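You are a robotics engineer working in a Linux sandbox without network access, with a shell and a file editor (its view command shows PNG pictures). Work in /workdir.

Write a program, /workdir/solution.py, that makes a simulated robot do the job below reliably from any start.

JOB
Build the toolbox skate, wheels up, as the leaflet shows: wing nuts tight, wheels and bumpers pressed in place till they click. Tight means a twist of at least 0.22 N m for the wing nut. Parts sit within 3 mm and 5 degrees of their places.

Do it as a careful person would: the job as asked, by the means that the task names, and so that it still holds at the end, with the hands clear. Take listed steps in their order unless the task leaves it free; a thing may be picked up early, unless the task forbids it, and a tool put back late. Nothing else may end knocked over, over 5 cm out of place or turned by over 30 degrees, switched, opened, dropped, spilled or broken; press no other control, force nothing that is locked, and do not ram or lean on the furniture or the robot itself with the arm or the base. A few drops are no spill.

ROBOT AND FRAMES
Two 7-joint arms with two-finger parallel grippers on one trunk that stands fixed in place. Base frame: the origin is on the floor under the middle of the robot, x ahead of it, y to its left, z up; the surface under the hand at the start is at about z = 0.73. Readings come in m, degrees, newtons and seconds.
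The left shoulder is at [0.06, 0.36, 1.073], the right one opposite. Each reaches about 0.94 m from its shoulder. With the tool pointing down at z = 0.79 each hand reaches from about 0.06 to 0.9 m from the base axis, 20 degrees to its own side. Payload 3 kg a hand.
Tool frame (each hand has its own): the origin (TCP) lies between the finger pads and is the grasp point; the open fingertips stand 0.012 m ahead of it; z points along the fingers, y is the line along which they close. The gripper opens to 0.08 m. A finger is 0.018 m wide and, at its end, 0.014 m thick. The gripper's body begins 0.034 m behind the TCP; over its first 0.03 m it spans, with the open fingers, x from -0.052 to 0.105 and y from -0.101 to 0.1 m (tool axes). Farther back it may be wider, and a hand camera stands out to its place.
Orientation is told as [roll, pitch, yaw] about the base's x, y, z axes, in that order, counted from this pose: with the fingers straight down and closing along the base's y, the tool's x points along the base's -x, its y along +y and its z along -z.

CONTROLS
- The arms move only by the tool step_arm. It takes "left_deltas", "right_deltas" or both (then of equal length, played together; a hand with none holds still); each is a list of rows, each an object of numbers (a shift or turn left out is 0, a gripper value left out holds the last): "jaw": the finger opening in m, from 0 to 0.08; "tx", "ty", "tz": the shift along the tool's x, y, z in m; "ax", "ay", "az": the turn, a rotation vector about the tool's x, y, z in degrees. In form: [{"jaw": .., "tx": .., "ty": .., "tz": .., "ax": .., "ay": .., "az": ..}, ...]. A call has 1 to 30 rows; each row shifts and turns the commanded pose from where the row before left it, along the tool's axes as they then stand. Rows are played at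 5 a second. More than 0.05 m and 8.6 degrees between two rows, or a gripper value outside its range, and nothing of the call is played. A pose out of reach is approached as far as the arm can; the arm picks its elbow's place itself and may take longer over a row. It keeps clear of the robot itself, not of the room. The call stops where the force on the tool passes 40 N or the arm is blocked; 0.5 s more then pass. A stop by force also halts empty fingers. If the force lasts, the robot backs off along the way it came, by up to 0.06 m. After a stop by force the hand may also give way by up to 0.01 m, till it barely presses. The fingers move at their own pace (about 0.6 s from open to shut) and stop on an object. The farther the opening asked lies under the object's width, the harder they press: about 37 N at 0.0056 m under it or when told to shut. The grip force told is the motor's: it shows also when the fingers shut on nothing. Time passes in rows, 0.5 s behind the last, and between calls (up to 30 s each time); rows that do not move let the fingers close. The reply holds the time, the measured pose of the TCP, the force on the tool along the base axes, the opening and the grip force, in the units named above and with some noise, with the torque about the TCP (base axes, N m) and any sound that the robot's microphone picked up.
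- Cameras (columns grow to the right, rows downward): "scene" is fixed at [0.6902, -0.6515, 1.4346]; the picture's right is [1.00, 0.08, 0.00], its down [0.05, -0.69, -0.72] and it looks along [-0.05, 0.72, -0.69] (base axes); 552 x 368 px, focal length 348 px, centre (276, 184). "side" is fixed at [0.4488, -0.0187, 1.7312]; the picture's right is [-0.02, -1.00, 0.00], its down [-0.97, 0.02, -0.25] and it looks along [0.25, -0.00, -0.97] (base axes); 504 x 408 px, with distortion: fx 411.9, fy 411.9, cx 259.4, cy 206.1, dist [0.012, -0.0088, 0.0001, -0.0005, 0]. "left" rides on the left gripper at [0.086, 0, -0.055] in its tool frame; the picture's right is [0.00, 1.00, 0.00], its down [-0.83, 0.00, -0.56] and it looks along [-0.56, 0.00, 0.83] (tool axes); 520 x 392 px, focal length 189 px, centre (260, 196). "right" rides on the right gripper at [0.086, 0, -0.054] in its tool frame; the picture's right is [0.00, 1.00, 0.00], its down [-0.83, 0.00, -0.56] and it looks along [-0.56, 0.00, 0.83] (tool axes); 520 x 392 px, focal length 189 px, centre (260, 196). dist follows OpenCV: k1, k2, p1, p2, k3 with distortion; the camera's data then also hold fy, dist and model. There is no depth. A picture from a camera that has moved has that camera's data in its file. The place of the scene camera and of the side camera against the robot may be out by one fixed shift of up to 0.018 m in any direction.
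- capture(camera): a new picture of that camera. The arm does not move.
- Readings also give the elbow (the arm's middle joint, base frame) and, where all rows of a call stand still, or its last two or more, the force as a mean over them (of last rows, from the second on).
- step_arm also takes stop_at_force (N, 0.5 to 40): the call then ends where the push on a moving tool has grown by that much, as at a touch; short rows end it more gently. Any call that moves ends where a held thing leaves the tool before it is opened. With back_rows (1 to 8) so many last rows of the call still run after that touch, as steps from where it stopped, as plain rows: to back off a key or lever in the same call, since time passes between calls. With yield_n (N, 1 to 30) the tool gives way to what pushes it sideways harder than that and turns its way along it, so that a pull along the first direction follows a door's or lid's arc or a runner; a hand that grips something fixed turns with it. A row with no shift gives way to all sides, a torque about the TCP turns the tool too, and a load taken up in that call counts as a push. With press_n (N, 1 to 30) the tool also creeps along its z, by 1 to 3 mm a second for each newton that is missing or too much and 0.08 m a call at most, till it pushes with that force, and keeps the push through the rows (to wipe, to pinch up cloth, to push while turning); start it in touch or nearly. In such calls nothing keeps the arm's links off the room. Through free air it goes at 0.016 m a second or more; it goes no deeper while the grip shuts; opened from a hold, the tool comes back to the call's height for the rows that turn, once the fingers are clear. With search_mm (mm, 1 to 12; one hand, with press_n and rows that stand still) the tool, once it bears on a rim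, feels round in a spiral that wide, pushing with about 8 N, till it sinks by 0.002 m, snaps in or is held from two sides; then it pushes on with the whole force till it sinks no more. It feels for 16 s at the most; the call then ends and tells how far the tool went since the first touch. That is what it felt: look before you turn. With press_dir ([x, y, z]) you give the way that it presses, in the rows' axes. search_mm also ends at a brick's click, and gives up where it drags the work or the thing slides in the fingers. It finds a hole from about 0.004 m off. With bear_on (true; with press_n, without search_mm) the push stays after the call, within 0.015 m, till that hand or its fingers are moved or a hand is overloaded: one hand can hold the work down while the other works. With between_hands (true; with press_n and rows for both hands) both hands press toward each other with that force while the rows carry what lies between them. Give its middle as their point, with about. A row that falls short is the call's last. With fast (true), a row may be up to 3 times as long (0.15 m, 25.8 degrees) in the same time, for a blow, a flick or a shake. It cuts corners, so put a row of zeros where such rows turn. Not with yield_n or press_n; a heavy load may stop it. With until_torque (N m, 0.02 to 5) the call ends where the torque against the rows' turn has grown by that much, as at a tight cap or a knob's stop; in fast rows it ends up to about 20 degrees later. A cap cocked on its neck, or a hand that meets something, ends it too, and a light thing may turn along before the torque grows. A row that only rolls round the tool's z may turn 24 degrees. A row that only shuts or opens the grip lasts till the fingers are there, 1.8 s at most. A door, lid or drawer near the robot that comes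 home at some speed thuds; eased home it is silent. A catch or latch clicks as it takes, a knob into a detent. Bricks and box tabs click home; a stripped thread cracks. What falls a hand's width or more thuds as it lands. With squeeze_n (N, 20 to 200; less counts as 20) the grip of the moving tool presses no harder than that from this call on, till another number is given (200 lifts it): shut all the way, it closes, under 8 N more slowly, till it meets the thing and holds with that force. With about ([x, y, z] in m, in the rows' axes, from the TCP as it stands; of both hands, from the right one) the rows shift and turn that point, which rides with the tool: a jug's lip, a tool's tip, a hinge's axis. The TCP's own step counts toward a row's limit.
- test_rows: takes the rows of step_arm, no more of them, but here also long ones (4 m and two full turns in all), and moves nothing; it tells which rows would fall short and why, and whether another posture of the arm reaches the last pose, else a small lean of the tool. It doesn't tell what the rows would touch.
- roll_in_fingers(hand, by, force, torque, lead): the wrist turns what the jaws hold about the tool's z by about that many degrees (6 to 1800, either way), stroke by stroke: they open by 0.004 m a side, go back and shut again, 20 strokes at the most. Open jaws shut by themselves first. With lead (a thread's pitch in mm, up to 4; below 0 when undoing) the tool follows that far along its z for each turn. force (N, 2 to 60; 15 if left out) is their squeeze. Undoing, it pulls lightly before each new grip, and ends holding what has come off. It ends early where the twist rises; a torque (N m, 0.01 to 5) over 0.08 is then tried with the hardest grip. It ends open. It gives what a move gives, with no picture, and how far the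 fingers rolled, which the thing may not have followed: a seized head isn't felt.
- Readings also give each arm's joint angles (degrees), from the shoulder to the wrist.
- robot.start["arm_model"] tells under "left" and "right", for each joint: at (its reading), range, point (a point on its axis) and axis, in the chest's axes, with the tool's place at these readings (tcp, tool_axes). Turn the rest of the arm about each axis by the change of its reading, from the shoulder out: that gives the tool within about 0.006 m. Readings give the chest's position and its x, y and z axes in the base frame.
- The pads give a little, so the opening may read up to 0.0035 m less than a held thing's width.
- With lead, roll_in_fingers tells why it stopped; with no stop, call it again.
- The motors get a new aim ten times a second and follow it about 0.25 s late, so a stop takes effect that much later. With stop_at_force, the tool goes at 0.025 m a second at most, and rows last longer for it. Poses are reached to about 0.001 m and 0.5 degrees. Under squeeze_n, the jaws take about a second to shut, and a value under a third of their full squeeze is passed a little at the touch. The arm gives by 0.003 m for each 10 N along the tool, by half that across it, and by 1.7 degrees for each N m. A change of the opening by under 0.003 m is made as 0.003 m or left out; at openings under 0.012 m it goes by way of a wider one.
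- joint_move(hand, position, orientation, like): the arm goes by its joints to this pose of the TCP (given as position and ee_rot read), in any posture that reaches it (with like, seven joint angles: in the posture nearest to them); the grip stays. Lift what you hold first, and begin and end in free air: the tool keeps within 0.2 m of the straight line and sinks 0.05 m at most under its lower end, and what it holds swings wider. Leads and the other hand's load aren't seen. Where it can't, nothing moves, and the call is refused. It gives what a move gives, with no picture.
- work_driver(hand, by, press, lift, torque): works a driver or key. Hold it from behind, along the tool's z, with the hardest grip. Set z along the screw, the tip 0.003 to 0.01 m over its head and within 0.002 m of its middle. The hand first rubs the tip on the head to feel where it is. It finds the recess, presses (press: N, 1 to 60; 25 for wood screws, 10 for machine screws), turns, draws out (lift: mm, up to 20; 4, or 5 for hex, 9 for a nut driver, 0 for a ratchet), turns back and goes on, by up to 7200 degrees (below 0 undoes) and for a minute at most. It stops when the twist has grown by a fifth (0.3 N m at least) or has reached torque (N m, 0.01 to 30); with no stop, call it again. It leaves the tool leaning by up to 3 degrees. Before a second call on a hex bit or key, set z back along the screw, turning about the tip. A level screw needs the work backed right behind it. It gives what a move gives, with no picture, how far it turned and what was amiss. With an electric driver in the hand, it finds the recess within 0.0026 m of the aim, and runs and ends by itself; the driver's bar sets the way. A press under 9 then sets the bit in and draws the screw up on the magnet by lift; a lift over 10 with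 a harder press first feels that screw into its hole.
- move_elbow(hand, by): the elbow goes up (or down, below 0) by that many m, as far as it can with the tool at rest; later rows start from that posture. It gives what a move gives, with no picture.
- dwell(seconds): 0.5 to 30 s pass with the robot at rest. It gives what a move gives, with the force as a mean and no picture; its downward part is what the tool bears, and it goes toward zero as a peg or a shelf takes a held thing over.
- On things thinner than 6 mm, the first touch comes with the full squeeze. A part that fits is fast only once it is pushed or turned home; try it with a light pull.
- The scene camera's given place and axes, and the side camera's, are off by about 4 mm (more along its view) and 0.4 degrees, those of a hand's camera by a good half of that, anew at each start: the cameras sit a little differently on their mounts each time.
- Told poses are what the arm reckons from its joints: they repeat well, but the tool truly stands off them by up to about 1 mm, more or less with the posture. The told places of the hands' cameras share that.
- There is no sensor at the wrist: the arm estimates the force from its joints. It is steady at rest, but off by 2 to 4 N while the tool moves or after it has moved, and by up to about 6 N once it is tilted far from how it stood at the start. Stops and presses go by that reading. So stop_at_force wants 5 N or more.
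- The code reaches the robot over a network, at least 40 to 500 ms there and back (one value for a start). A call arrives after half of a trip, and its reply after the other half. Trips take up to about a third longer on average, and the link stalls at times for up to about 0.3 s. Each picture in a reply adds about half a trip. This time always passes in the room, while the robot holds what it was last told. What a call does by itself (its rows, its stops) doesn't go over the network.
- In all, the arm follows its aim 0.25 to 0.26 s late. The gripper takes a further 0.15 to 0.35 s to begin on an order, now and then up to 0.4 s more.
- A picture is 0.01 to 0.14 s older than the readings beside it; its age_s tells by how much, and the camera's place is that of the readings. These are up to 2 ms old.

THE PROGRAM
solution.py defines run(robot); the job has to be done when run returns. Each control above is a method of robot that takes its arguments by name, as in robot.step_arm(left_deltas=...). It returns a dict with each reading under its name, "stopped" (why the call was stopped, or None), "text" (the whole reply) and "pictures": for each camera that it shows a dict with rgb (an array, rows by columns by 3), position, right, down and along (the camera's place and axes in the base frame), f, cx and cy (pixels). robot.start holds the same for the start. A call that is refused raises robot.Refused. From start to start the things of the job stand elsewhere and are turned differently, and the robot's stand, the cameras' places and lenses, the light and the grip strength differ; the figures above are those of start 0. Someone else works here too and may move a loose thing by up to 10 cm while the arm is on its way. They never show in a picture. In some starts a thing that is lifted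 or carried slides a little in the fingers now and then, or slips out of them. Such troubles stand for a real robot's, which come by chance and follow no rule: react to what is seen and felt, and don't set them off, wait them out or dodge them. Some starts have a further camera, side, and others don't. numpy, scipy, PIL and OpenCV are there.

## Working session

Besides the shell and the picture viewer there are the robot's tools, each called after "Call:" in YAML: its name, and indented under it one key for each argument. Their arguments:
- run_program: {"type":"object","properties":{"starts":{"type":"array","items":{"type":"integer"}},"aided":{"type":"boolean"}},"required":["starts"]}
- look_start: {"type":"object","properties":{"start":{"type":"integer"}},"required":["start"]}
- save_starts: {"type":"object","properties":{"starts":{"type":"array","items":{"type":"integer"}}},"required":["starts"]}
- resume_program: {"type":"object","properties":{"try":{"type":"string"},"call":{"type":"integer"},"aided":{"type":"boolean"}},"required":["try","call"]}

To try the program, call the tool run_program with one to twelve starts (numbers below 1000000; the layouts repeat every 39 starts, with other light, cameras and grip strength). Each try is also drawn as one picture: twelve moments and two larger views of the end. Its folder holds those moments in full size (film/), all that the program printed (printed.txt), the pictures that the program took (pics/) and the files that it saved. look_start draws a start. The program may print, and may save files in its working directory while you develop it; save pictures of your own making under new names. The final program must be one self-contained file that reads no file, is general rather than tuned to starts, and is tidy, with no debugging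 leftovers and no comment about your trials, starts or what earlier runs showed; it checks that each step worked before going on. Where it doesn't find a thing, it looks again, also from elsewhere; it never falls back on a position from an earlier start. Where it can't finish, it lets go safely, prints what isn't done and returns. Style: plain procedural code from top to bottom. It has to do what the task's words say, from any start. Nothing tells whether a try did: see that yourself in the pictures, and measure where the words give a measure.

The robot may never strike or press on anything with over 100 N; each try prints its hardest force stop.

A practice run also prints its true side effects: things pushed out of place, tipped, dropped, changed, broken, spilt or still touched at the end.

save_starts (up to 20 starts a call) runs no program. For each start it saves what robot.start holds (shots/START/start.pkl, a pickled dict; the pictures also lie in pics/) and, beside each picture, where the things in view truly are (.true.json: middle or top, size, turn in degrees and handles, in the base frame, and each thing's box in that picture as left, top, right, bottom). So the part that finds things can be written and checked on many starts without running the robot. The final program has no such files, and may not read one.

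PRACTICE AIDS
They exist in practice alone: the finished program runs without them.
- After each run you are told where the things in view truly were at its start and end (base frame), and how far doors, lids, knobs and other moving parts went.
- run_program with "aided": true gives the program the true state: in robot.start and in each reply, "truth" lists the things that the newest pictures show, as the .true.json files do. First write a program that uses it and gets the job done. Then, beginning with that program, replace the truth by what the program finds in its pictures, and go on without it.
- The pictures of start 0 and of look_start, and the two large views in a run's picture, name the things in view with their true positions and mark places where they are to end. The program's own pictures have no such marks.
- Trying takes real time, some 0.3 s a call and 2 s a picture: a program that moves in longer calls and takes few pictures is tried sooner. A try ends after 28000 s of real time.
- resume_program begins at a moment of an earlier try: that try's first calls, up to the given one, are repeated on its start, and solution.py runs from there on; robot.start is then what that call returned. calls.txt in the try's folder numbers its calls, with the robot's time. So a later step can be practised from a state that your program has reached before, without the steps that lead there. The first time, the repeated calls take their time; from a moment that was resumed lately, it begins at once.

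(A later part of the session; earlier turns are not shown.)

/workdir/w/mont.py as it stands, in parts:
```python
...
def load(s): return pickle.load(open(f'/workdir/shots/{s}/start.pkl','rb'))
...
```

Call:
run_program:
  starts: [214,216,217,219,221,222,225,227]

```text
start 214: the program ran to its end; ended at 1231 s after 445 calls; force stops 0; side effects: none; picture: runs/045_start214/film.png
truly, at the start (base frame, m): wheel fork middle [0.826, 0.253, 0.751], turned -108.0 degrees; wheel fork middle [0.63, 0.29, 0.751], turned -14.0 degrees; wheel fork middle [0.729, 0.347, 0.751], turned 170.0 degrees; wheel fork middle [0.493, 0.358, 0.751], turned -149.0 degrees; wing nut middle [0.444, -0.104, 0.739], turned -105.0 degrees; wing nut middle [0.346, -0.301, 0.739], turned 110.0 degrees; wing nut middle [0.675, -0.252, 0.739], turned 164.0 degrees; wing nut middle [0.504, -0.236, 0.739], turned -102.0 degrees; skate wheel middle [0.457, 0.085, 0.75], turned 142.0 degrees; skate wheel middle [0.456, 0.159, 0.75], turned -32.0 degrees; skate wheel middle [0.758, -0.371, 0.75], turned 25.0 degrees; skate wheel middle [0.747, -0.229, 0.75], turned -130.0 degrees; corner bumper middle [0.877, -0.33, 0.737], turned 3.0 degrees; corner bumper middle [0.462, -0.42, 0.737], turned -3.0 degrees; corner bumper middle [0.435, -0.256, 0.737], turned -97.0 degrees; corner bumper middle [0.832, -0.263, 0.737], turned 76.0 degrees
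truly, at the end (base frame, m): wheel fork middle [0.637, -0.096, 0.759], turned -180.0 degrees; wheel fork middle [0.554, 0.079, 0.759], turned 0.0 degrees; wheel fork middle [0.637, 0.078, 0.759], turned 0.0 degrees; wheel fork middle [0.554, -0.096, 0.759], turned 180.0 degrees; wing nut middle [0.555, 0.046, 0.751], turned -40.0 degrees; wing nut middle [0.636, -0.064, 0.751], turned 154.0 degrees; wing nut middle [0.637, 0.046, 0.751], turned -15.0 degrees; wing nut middle [0.554, -0.064, 0.751], turned -55.0 degrees; skate wheel middle [0.554, 0.105, 0.773], turned 0.0 degrees; skate wheel middle [0.637, -0.122, 0.773], turned -179.0 degrees; skate wheel middle [0.554, -0.122, 0.773], turned 0.0 degrees; skate wheel middle [0.637, 0.104, 0.773], turned 180.0 degrees; corner bumper middle [0.658, -0.167, 0.745], turned 93.0 degrees; corner bumper middle [0.533, 0.149, 0.745], turned 87.0 degrees; corner bumper middle [0.532, -0.167, 0.745], turned -98.0 degrees; corner bumper middle [0.659, 0.149, 0.745], turned -89.0 degrees
Trying again: the wing nut is not where it was seen.
Trying again: the arm fell short.

start 216: the program ran to its end; ended at 1332 s after 461 calls; force stops 0; side effects: none; picture: runs/045_start216/film.png
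truly, at the start (base frame, m): wheel fork middle [0.67, 0.089, 0.751], turned -96.0 degrees; wheel fork middle [0.648, 0.193, 0.751], turned 19.0 degrees; wheel fork middle [0.441, 0.058, 0.751], turned -55.0 degrees; wheel fork middle [0.89, 0.217, 0.751], turned 89.0 degrees; wing nut middle [0.436, -0.384, 0.739], turned 141.0 degrees; wing nut middle [0.513, -0.559, 0.739], turned -83.0 degrees; wing nut middle [0.379, -0.359, 0.739], turned 3.0 degrees; wing nut middle [0.515, -0.415, 0.739], turned 145.0 degrees; skate wheel middle [0.741, -0.125, 0.756], turned -145.0 degrees; skate wheel middle [0.428, -0.135, 0.75], turned 161.0 degrees; skate wheel middle [0.592, -0.437, 0.75], turned -42.0 degrees; skate wheel middle [0.701, -0.377, 0.75], turned -93.0 degrees; corner bumper middle [0.431, -0.237, 0.737], turned -96.0 degrees; corner bumper middle [0.715, -0.524, 0.737], turned -141.0 degrees; corner bumper middle [0.61, -0.533, 0.737], turned 22.0 degrees; corner bumper middle [0.767, -0.309, 0.737], turned 3.0 degrees
truly, at the end (base frame, m): wheel fork middle [0.553, -0.074, 0.759], turned -1.0 degrees; wheel fork middle [0.552, -0.248, 0.759], turned 180.0 degrees; wheel fork middle [0.634, -0.248, 0.759], turned 180.0 degrees; wheel fork middle [0.635, -0.074, 0.759], turned 0.0 degrees; wing nut middle [0.553, -0.106, 0.751], turned -28.0 degrees; wing nut middle [0.634, -0.216, 0.751], turned 94.0 degrees; wing nut middle [0.552, -0.216, 0.751], turned 127.0 degrees; wing nut middle [0.635, -0.106, 0.751], turned -137.0 degrees; skate wheel middle [0.552, -0.274, 0.773], turned 0.0 degrees; skate wheel middle [0.553, -0.048, 0.773], turned 0.0 degrees; skate wheel middle [0.635, -0.048, 0.773], turned 0.0 degrees; skate wheel middle [0.634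, -0.274, 0.773], turned 0.0 degrees; corner bumper middle [0.531, -0.003, 0.745], turned -38.0 degrees; corner bumper middle [0.657, -0.003, 0.745], turned 70.0 degrees; corner bumper middle [0.53, -0.319, 0.745], turned 8.0 degrees; corner bumper middle [0.656, -0.319, 0.745], turned -87.0 degrees
Trying again: stopped in row 12 (right hand): the held thing left the tool; the commanded pose is now the measured one.
Trying again: stopped in row 11 (right hand): the held thing left the tool; the commanded pose is now the measured one.

start 217: the program ran to its end; ended at 1406 s after 467 calls; force stops 0; side effects: none; picture: runs/045_start217/film.png
truly, at the start (base frame, m): wheel fork middle [0.826, 0.306, 0.751], turned 173.0 degrees; wheel fork middle [0.472, 0.25, 0.751], turned -154.0 degrees; wheel fork middle [0.743, 0.369, 0.751], turned 15.0 degrees; wheel fork middle [0.699, 0.232, 0.751], turned 155.0 degrees; wing nut middle [0.71, -0.172, 0.739], turned -138.0 degrees; wing nut middle [0.626, -0.234, 0.739], turned -7.0 degrees; wing nut middle [0.785, -0.16, 0.739], turned 42.0 degrees; wing nut middle [0.729, -0.401, 0.739], turned -135.0 degrees; skate wheel middle [0.601, 0.211, 0.75], turned -144.0 degrees; skate wheel middle [0.738, 0.054, 0.76], turned -84.0 degrees; skate wheel middle [0.431, 0.016, 0.75], turned 96.0 degrees; skate wheel middle [0.695, -0.279, 0.75], turned -50.0 degrees; corner bumper middle [0.5, -0.375, 0.737], turned 92.0 degrees; corner bumper middle [0.53, -0.288, 0.737], turned 6.0 degrees; corner bumper middle [0.835, -0.294, 0.737], turned -24.0 degrees; corner bumper middle [0.858, -0.377, 0.737], turned -65.0 degrees
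truly, at the end (base frame, m): wheel fork middle [0.55, -0.096, 0.759], turned 180.0 degrees; wheel fork middle [0.553, 0.078, 0.759], turned -1.0 degrees; wheel fork middle [0.635, 0.077, 0.759], turned -1.0 degrees; wheel fork middle [0.632, -0.097, 0.759], turned 179.0 degrees; wing nut middle [0.634, 0.045, 0.751], turned -19.0 degrees; wing nut middle [0.551, -0.064, 0.751], turned -30.0 degrees; wing nut middle [0.552, 0.046, 0.751], turned 164.0 degrees; wing nut middle [0.633, -0.065, 0.751], turned -31.0 degrees; skate wheel middle [0.554, 0.104, 0.773], turned -1.0 degrees; skate wheel middle [0.636, 0.103, 0.773], turned -1.0 degrees; skate wheel middle [0.55, -0.122, 0.773], turned 0.0 degrees; skate wheel middle [0.632, -0.123, 0.773], turned -1.0 degrees; corner bumper middle [0.527, -0.166, 0.745], turned -28.0 degrees; corner bumper middle [0.653, -0.168, 0.745], turned 1.0 degrees; corner bumper middle [0.532, 0.15, 0.745], turned -108.0 degrees; corner bumper middle [0.658, 0.148, 0.745], turned -89.0 degrees
Trying again: stopped in row 11 (left hand): the held thing left the tool; the commanded pose is now the measured one.

start 219: the program ran to its end; ended at 1163 s after 426 calls; force stops 0; side effects: none; picture: runs/045_start219/film.png
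truly, at the start (base frame, m): wheel fork middle [0.578, 0.316, 0.751], turned 64.0 degrees; wheel fork middle [0.509, 0.227, 0.751], turned -67.0 degrees; wheel fork middle [0.768, 0.205, 0.751], turned 40.0 degrees; wheel fork middle [0.39, -0.031, 0.751], turned -140.0 degrees; wing nut middle [0.707, -0.243, 0.739], turned -47.0 degrees; wing nut middle [0.522, -0.329, 0.739], turned 74.0 degrees; wing nut middle [0.919, -0.29, 0.739], turned -123.0 degrees; wing nut middle [0.41, -0.277, 0.739], turned 0.0 degrees; skate wheel middle [0.732, 0.049, 0.76], turned -86.0 degrees; skate wheel middle [0.737, -0.021, 0.76], turned -86.0 degrees; skate wheel middle [0.742, -0.09, 0.76], turned -86.0 degrees; skate wheel middle [0.424, -0.142, 0.75], turned -155.0 degrees; corner bumper middle [0.636, -0.311, 0.737], turned 150.0 degrees; corner bumper middle [0.467, -0.325, 0.737], turned -82.0 degrees; corner bumper middle [0.775, -0.294, 0.737], turned 26.0 degrees; corner bumper middle [0.696, -0.409, 0.737], turned 172.0 degrees
truly, at the end (base frame, m): wheel fork middle [0.635, -0.147, 0.759], turned 180.0 degrees; wheel fork middle [0.554, 0.027, 0.759], turned 0.0 degrees; wheel fork middle [0.636, 0.027, 0.759], turned 0.0 degrees; wheel fork middle [0.554, -0.147, 0.759], turned 180.0 degrees; wing nut middle [0.635, -0.115, 0.751], turned -24.0 degrees; wing nut middle [0.636, -0.005, 0.751], turned -44.0 degrees; wing nut middle [0.554, -0.005, 0.751], turned 92.0 degrees; wing nut middle [0.553, -0.115, 0.751], turned 137.0 degrees; skate wheel middle [0.554, 0.053, 0.773], turned -1.0 degrees; skate wheel middle [0.636, 0.053, 0.773], turned 179.0 degrees; skate wheel middle [0.635, -0.173, 0.773], turned 180.0 degrees; skate wheel middle [0.554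, -0.173, 0.773], turned 180.0 degrees; corner bumper middle [0.657, -0.218, 0.745], turned 15.0 degrees; corner bumper middle [0.531, -0.218, 0.745], turned -1.0 degrees; corner bumper middle [0.532, 0.098, 0.745], turned -164.0 degrees; corner bumper middle [0.658, 0.098, 0.745], turned -141.0 degrees

start 221: the program ran to its end; ended at 1162 s after 447 calls; force stops 0; side effects: none; picture: runs/045_start221/film.png
truly, at the start (base frame, m): wheel fork middle [0.534, 0.231, 0.751], turned -73.0 degrees; wheel fork middle [0.56, 0.334, 0.751], turned -42.0 degrees; wheel fork middle [0.664, 0.402, 0.751], turned 35.0 degrees; wheel fork middle [0.712, 0.258, 0.751], turned 163.0 degrees; wing nut middle [0.42, -0.2, 0.739], turned 3.0 degrees; wing nut middle [0.702, -0.222, 0.739], turned 90.0 degrees; wing nut middle [0.794, -0.357, 0.739], turned 62.0 degrees; wing nut middle [0.625, -0.331, 0.739], turned -126.0 degrees; skate wheel middle [0.778, 0.152, 0.75], turned 168.0 degrees; skate wheel middle [0.733, 0.02, 0.76], turned -97.0 degrees; skate wheel middle [0.6, -0.246, 0.75], turned 106.0 degrees; skate wheel middle [0.467, -0.034, 0.75], turned 23.0 degrees; corner bumper middle [0.682, -0.357, 0.737], turned -136.0 degrees; corner bumper middle [0.817, -0.254, 0.737], turned -112.0 degrees; corner bumper middle [0.469, -0.435, 0.737], turned -116.0 degrees; corner bumper middle [0.501, -0.249, 0.737], turned 125.0 degrees
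truly, at the end (base frame, m): wheel fork middle [0.555, 0.077, 0.759], turned 0.0 degrees; wheel fork middle [0.554, -0.097, 0.759], turned 180.0 degrees; wheel fork middle [0.636, -0.097, 0.759], turned -180.0 degrees; wheel fork middle [0.637, 0.077, 0.759], turned 0.0 degrees; wing nut middle [0.554, -0.065, 0.751], turned -35.0 degrees; wing nut middle [0.636, -0.065, 0.751], turned 116.0 degrees; wing nut middle [0.636, 0.045, 0.751], turned 120.0 degrees; wing nut middle [0.554, 0.045, 0.751], turned -23.0 degrees; skate wheel middle [0.636, -0.123, 0.773], turned -180.0 degrees; skate wheel middle [0.555, 0.102, 0.773], turned 0.0 degrees; skate wheel middle [0.637, 0.103, 0.773], turned 0.0 degrees; skate wheel middle [0.554, -0.123, 0.773], turned 0.0 degrees; corner bumper middle [0.658, -0.168, 0.745], turned 104.0 degrees; corner bumper middle [0.532, 0.148, 0.745], turned -128.0 degrees; corner bumper middle [0.658, 0.148, 0.745], turned 98.0 degrees; corner bumper middle [0.532, -0.168, 0.745], turned 169.0 degrees
Trying again: the fork is not made out in the fingers.

start 222: the program ran to its end; ended at 1240 s after 482 calls; force stops 0; side effects: none; picture: runs/045_start222/film.png
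truly, at the start (base frame, m): wheel fork middle [0.461, 0.066, 0.751], turned -92.0 degrees; wheel fork middle [0.507, 0.213, 0.751], turned 45.0 degrees; wheel fork middle [0.725, 0.181, 0.751], turned 13.0 degrees; wheel fork middle [0.599, 0.289, 0.751], turned 172.0 degrees; wing nut middle [0.75, -0.299, 0.739], turned 172.0 degrees; wing nut middle [0.461, -0.42, 0.739], turned -72.0 degrees; wing nut middle [0.405, -0.237, 0.739], turned 29.0 degrees; wing nut middle [0.499, -0.265, 0.739], turned 165.0 degrees; skate wheel middle [0.865, 0.314, 0.75], turned 124.0 degrees; skate wheel middle [0.65, -0.323, 0.75], turned 29.0 degrees; skate wheel middle [0.496, -0.192, 0.75], turned 57.0 degrees; skate wheel middle [0.802, 0.086, 0.749], turned 91.0 degrees; corner bumper middle [0.791, -0.376, 0.737], turned -42.0 degrees; corner bumper middle [0.927, -0.357, 0.737], turned 20.0 degrees; corner bumper middle [0.619, -0.393, 0.737], turned 111.0 degrees; corner bumper middle [0.882, -0.433, 0.737], turned -145.0 degrees
truly, at the end (base frame, m): wheel fork middle [0.684, -0.147, 0.759], turned -180.0 degrees; wheel fork middle [0.603, 0.027, 0.759], turned 0.0 degrees; wheel fork middle [0.685, 0.027, 0.759], turned 0.0 degrees; wheel fork middle [0.602, -0.147, 0.759], turned 180.0 degrees; wing nut middle [0.684, -0.115, 0.751], turned -63.0 degrees; wing nut middle [0.685, -0.005, 0.751], turned -14.0 degrees; wing nut middle [0.602, -0.115, 0.751], turned 143.0 degrees; wing nut middle [0.603, -0.005, 0.751], turned 166.0 degrees; skate wheel middle [0.685, 0.053, 0.773], turned -180.0 degrees; skate wheel middle [0.603, 0.053, 0.773], turned 0.0 degrees; skate wheel middle [0.602, -0.173, 0.773], turned 179.0 degrees; skate wheel middle [0.684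, -0.173, 0.773], turned 179.0 degrees; corner bumper middle [0.707, 0.098, 0.745], turned 78.0 degrees; corner bumper middle [0.581, 0.098, 0.745], turned -163.0 degrees; corner bumper middle [0.58, -0.218, 0.745], turned -24.0 degrees; corner bumper middle [0.706, -0.218, 0.745], turned 27.0 degrees
Trying again: the fork is not where it was seen.
Trying again: stopped in row 21 (left hand): the held thing left the tool; the commanded pose is now the measured one.
Trying again: stopped in row 7 (left hand): the held thing left the tool; the commanded pose is now the measured one.
Trying again: stopped in row 10 (left hand): the held thing left the tool; the commanded pose is now the measured one.
Trying again: stopped in row 26 (left hand): the held thing left the tool; the commanded pose is now the measured one.

start 225: the program ran to its end; ended at 1163 s after 456 calls; force stops 0; side effects: none; picture: runs/045_start225/film.png
truly, at the start (base frame, m): wheel fork middle [0.767, 0.53, 0.751], turned -179.0 degrees; wheel fork middle [0.584, 0.408, 0.751], turned 163.0 degrees; wheel fork middle [0.66, 0.314, 0.751], turned 97.0 degrees; wheel fork middle [0.441, 0.289, 0.751], turned -129.0 degrees; wing nut middle [0.632, -0.288, 0.739], turned -122.0 degrees; wing nut middle [0.504, -0.173, 0.739], turned -136.0 degrees; wing nut middle [0.526, -0.3, 0.739], turned -177.0 degrees; wing nut middle [0.507, 0.133, 0.739], turned -88.0 degrees; skate wheel middle [0.676, 0.451, 0.75], turned -67.0 degrees; skate wheel middle [0.822, 0.36, 0.75], turned 73.0 degrees; skate wheel middle [0.822, -0.075, 0.749], turned -112.0 degrees; skate wheel middle [0.811, -0.147, 0.75], turned -113.0 degrees; corner bumper middle [0.862, -0.306, 0.737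], turned 87.0 degrees; corner bumper middle [0.913, -0.213, 0.737], turned 150.0 degrees; corner bumper middle [0.622, -0.163, 0.737], turned 19.0 degrees; corner bumper middle [0.701, -0.168, 0.737], turned -67.0 degrees
truly, at the end (base frame, m): wheel fork middle [0.685, 0.177, 0.759], turned 0.0 degrees; wheel fork middle [0.603, 0.177, 0.759], turned 0.0 degrees; wheel fork middle [0.686, 0.003, 0.759], turned 180.0 degrees; wheel fork middle [0.603, 0.003, 0.759], turned -180.0 degrees; wing nut middle [0.604, 0.035, 0.751], turned -48.0 degrees; wing nut middle [0.686, 0.145, 0.751], turned -42.0 degrees; wing nut middle [0.686, 0.035, 0.751], turned -58.0 degrees; skate wheel middle [0.685, 0.203, 0.773], turned 1.0 degrees; skate wheel middle [0.686, -0.023, 0.773], turned -180.0 degrees; skate wheel middle [0.604, -0.023, 0.773], turned 179.0 degrees; skate wheel middle [0.603, 0.203, 0.773], turned 180.0 degrees; corner bumper middle [0.708, -0.068, 0.745], turned -167.0 degrees; corner bumper middle [0.582, -0.069, 0.745], turned -135.0 degrees; corner bumper middle [0.707, 0.248, 0.745], turned -104.0 degrees; corner bumper middle [0.581, 0.247, 0.745], turned -139.0 degrees; ball bearing middle [0.685, 0.68, 0.739], turned 90.0 degrees
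Trying again: stopped in row 7 (left hand): the held thing left the tool; the commanded pose is now the measured one.
Trying again: stopped in row 11 (left hand): the held thing left the tool; the commanded pose is now the measured one.

start 227: the program ran to its end; ended at 1082 s after 415 calls; force stops 0; side effects: none; picture: runs/045_start227/film.png
truly, at the start (base frame, m): wheel fork middle [0.587, 0.484, 0.751], turned -147.0 degrees; wheel fork middle [0.39, 0.18, 0.751], turned 51.0 degrees; wheel fork middle [0.578, 0.376, 0.751], turned 84.0 degrees; wheel fork middle [0.804, 0.466, 0.751], turned 9.0 degrees; wing nut middle [0.765, -0.202, 0.739], turned -6.0 degrees; wing nut middle [0.63, -0.127, 0.739], turned -70.0 degrees; wing nut middle [0.493, -0.21, 0.739], turned 61.0 degrees; wing nut middle [0.338, -0.006, 0.739], turned -104.0 degrees; skate wheel middle [0.7, 0.254, 0.749], turned 172.0 degrees; skate wheel middle [0.772, 0.335, 0.75], turned 90.0 degrees; skate wheel middle [0.745, 0.091, 0.76], turned -93.0 degrees; skate wheel middle [0.733, -0.094, 0.75], turned -28.0 degrees; corner bumper middle [0.438, 0.098, 0.737], turned 42.0 degrees; corner bumper middle [0.68, -0.166, 0.737], turned 92.0 degrees; corner bumper middle [0.559, -0.086, 0.737], turned 0.0 degrees; corner bumper middle [0.666, -0.267, 0.737], turned -86.0 degrees
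truly, at the end (base frame, m): wheel fork middle [0.635, 0.055, 0.759], turned -179.0 degrees; wheel fork middle [0.553, 0.054, 0.759], turned -179.0 degrees; wheel fork middle [0.551, 0.229, 0.759], turned 1.0 degrees; wheel fork middle [0.633, 0.229, 0.759], turned 0.0 degrees; wing nut middle [0.553, 0.086, 0.751], turned 126.0 degrees; wing nut middle [0.634, 0.197, 0.751], turned -37.0 degrees; wing nut middle [0.635, 0.087, 0.751], turned 179.0 degrees; wing nut middle [0.552, 0.196, 0.751], turned -37.0 degrees; skate wheel middle [0.633, 0.255, 0.773], turned 0.0 degrees; skate wheel middle [0.553, 0.028, 0.773], turned 0.0 degrees; skate wheel middle [0.635, 0.029, 0.773], turned 0.0 degrees; skate wheel middle [0.551, 0.255, 0.773], turned 1.0 degrees; corner bumper middle [0.655, 0.3, 0.745], turned 70.0 degrees; corner bumper middle [0.657, -0.016, 0.745], turned -13.0 degrees; corner bumper middle [0.531, -0.017, 0.745], turned 61.0 degrees; corner bumper middle [0.529, 0.299, 0.745], turned 167.0 degrees
```

```bash
cd /workdir; cmp solution.py final_v1.py && echo same; ls runs/045_start225 runs/045_start225/film; tail -40 runs/045_start225/printed.txt
```

```text
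same
runs/045_start225:
calls.txt
film
film.png
pics
printed.txt
solution.py

runs/045_start225/film:
00_0s.png
01_55s.png
02_97s.png
03_139s.png
04_193s.png
05_272s.png
06_385s.png
07_538s.png
08_743s.png
09_874s.png
10_1023s.png
11_1163s.png
Trying again: stopped in row 7 (left hand): the held thing left the tool; the commanded pose is now the measured one.
Trying again: stopped in row 11 (left hand): the held thing left the tool; the commanded pose is now the measured one.
```

View /workdir/runs/045_start225/film.png

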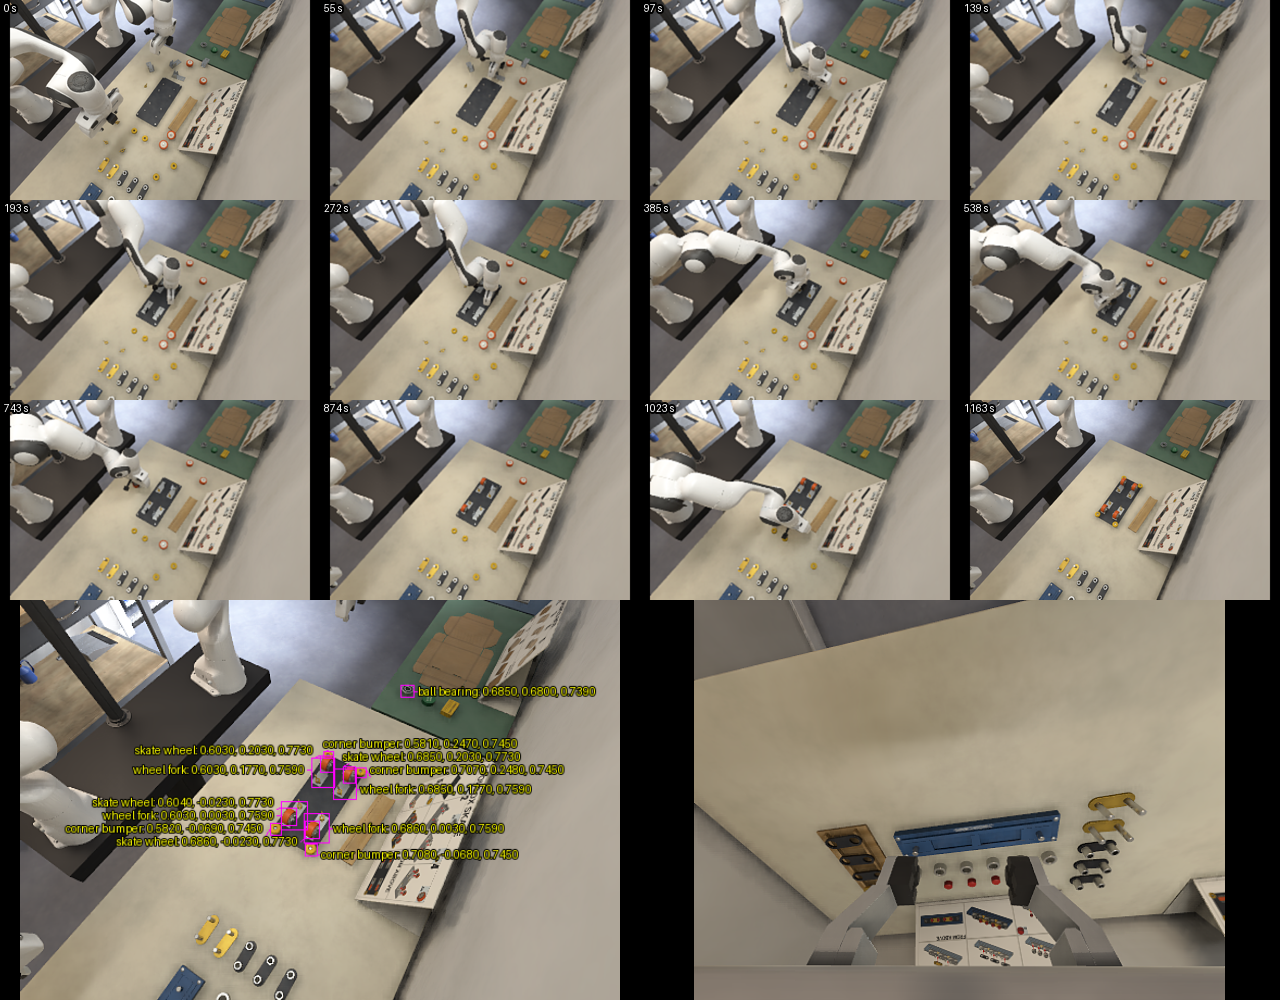

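```bash
cd /workdir; ls runs/045_start225/pics | grep png | tail -30; tail -30 runs/045_start225/calls.txt | cut -c1-160
```

```text
364_right.png
366_right.png
370_right.png
375_left.png
381_left.png
383_left.png
385_left.png
391_left.png
399_left.png
402_left.png
406_left.png
413_right.png
419_right.png
426_right.png
428_right.png
433_right.png
440_right.png
448_right.png
450_right.png
455_right.png
461_right.png
465_left.png
472_left.png
479_left.png
481_left.png
486_left.png
494_left.png
496_left.png
504_left.png
511_left.png
427 1104.1 s step_arm
428 1105.7 s step_arm
429 1112.6 s step_arm
430 1114.3 s move_elbow
431 1114.3 s capture
432 1115.5 s step_arm
433 1116.3 s step_arm
434 1117.0 s step_arm
435 1119.2 s step_arm
436 1127.3 s step_arm
437 1128.5 s step_arm
438 1129.3 s step_arm
439 1129.3 s capture
440 1130.5 s step_arm
441 1130.6 s capture
442 1131.6 s step_arm
443 1132.4 s step_arm
444 1134.9 s step_arm
445 1141.8 s step_arm
446 1144.0 s step_arm
447 1145.7 s step_arm
448 1145.8 s capture
449 1147.3 s step_arm
450 1148.2 s step_arm
451 1152.5 s step_arm
452 1155.6 s step_arm
453 1156.9 s step_arm
454 1158.5 s step_arm
455 1158.5 s capture
456 1162.9 s step_arm
```

```bash
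cd /workdir; python3 - <<'E'
from PIL import Image
import glob
fs=sorted(glob.glob('runs/045_start225/pics/*.png'))[-9:]
W=Image.new('RGB',(1560,1176))
for i,f in enumerate(fs):
    W.paste(Image.open(f).convert('RGB'),((i%3)*520,(i//3)*392))
W.save('/tmp/m225.png'); print(fs)
E
```

```text
['runs/045_start225/pics/465_left.png', 'runs/045_start225/pics/472_left.png', 'runs/045_start225/pics/479_left.png', 'runs/045_start225/pics/481_left.png', 'runs/045_start225/pics/486_left.png', 'runs/045_start225/pics/494_left.png', 'runs/045_start225/pics/496_left.png', 'runs/045_start225/pics/504_left.png', 'runs/045_start225/pics/511_left.png']
```

View /tmp/m225.png

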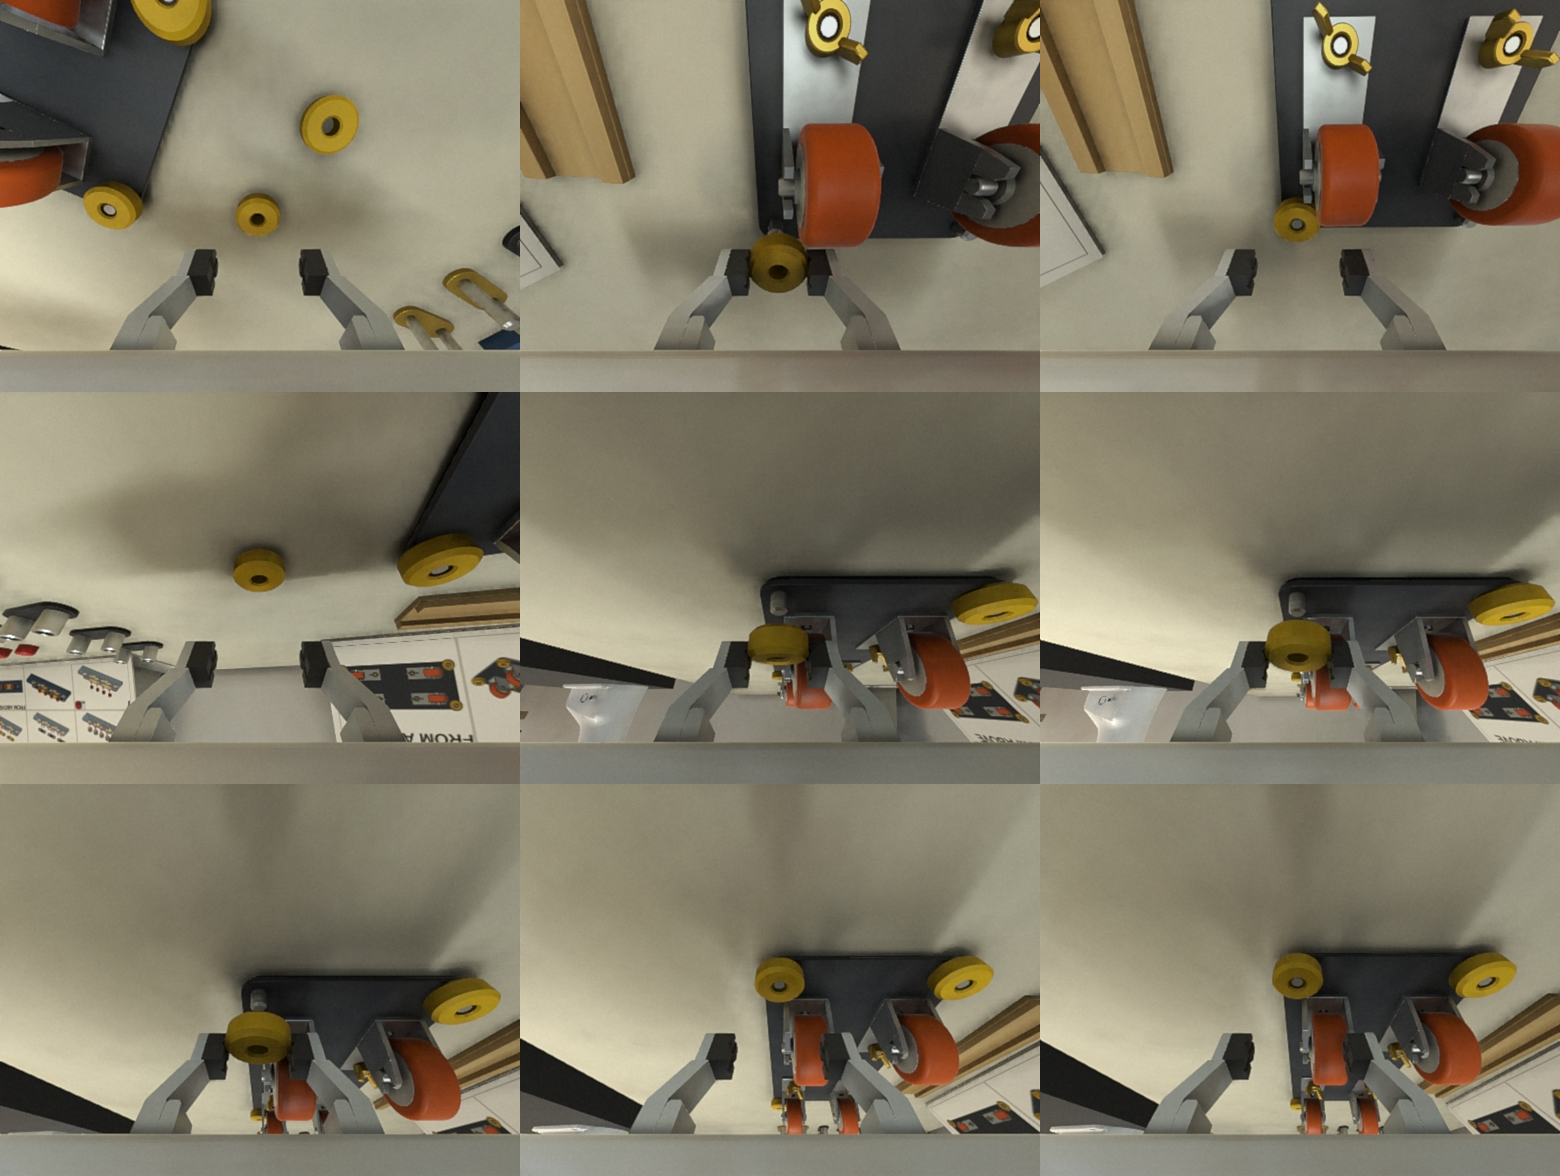

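```bash
cd /workdir; python3 - <<'E'
import json, numpy as np
c=json.load(open('runs/045_start225/pics/479_left.json'))
print({k:c[k] for k in c if k in('position','right','down','along','f','cx','cy')})
P=np.array(c['position'])
for p in ([0.603,0.145,0.751],[0.685,0.145,0.751]):
    d=np.array(p)-P
    z=d@c['along']
    print(p, c['cx']+c['f']*(d@c['right'])/z, c['cy']+c['f']*(d@c['down'])/z)
E
```

```text
{'position': [0.7052, 0.1708, 0.8639], 'right': [-1.0, 0.0005, 0.0007], 'down': [0.0009, 0.8982, 0.4396], 'along': [-0.0004, 0.4396, -0.8982], 'f': 189.1, 'cx': 260.0, 'cy': 196.0}
[0.603, 0.145, 0.751] 474.2880643104932 43.01675229546359
[0.685, 0.145, 0.751] 302.2149638438434 43.115979717824956
```

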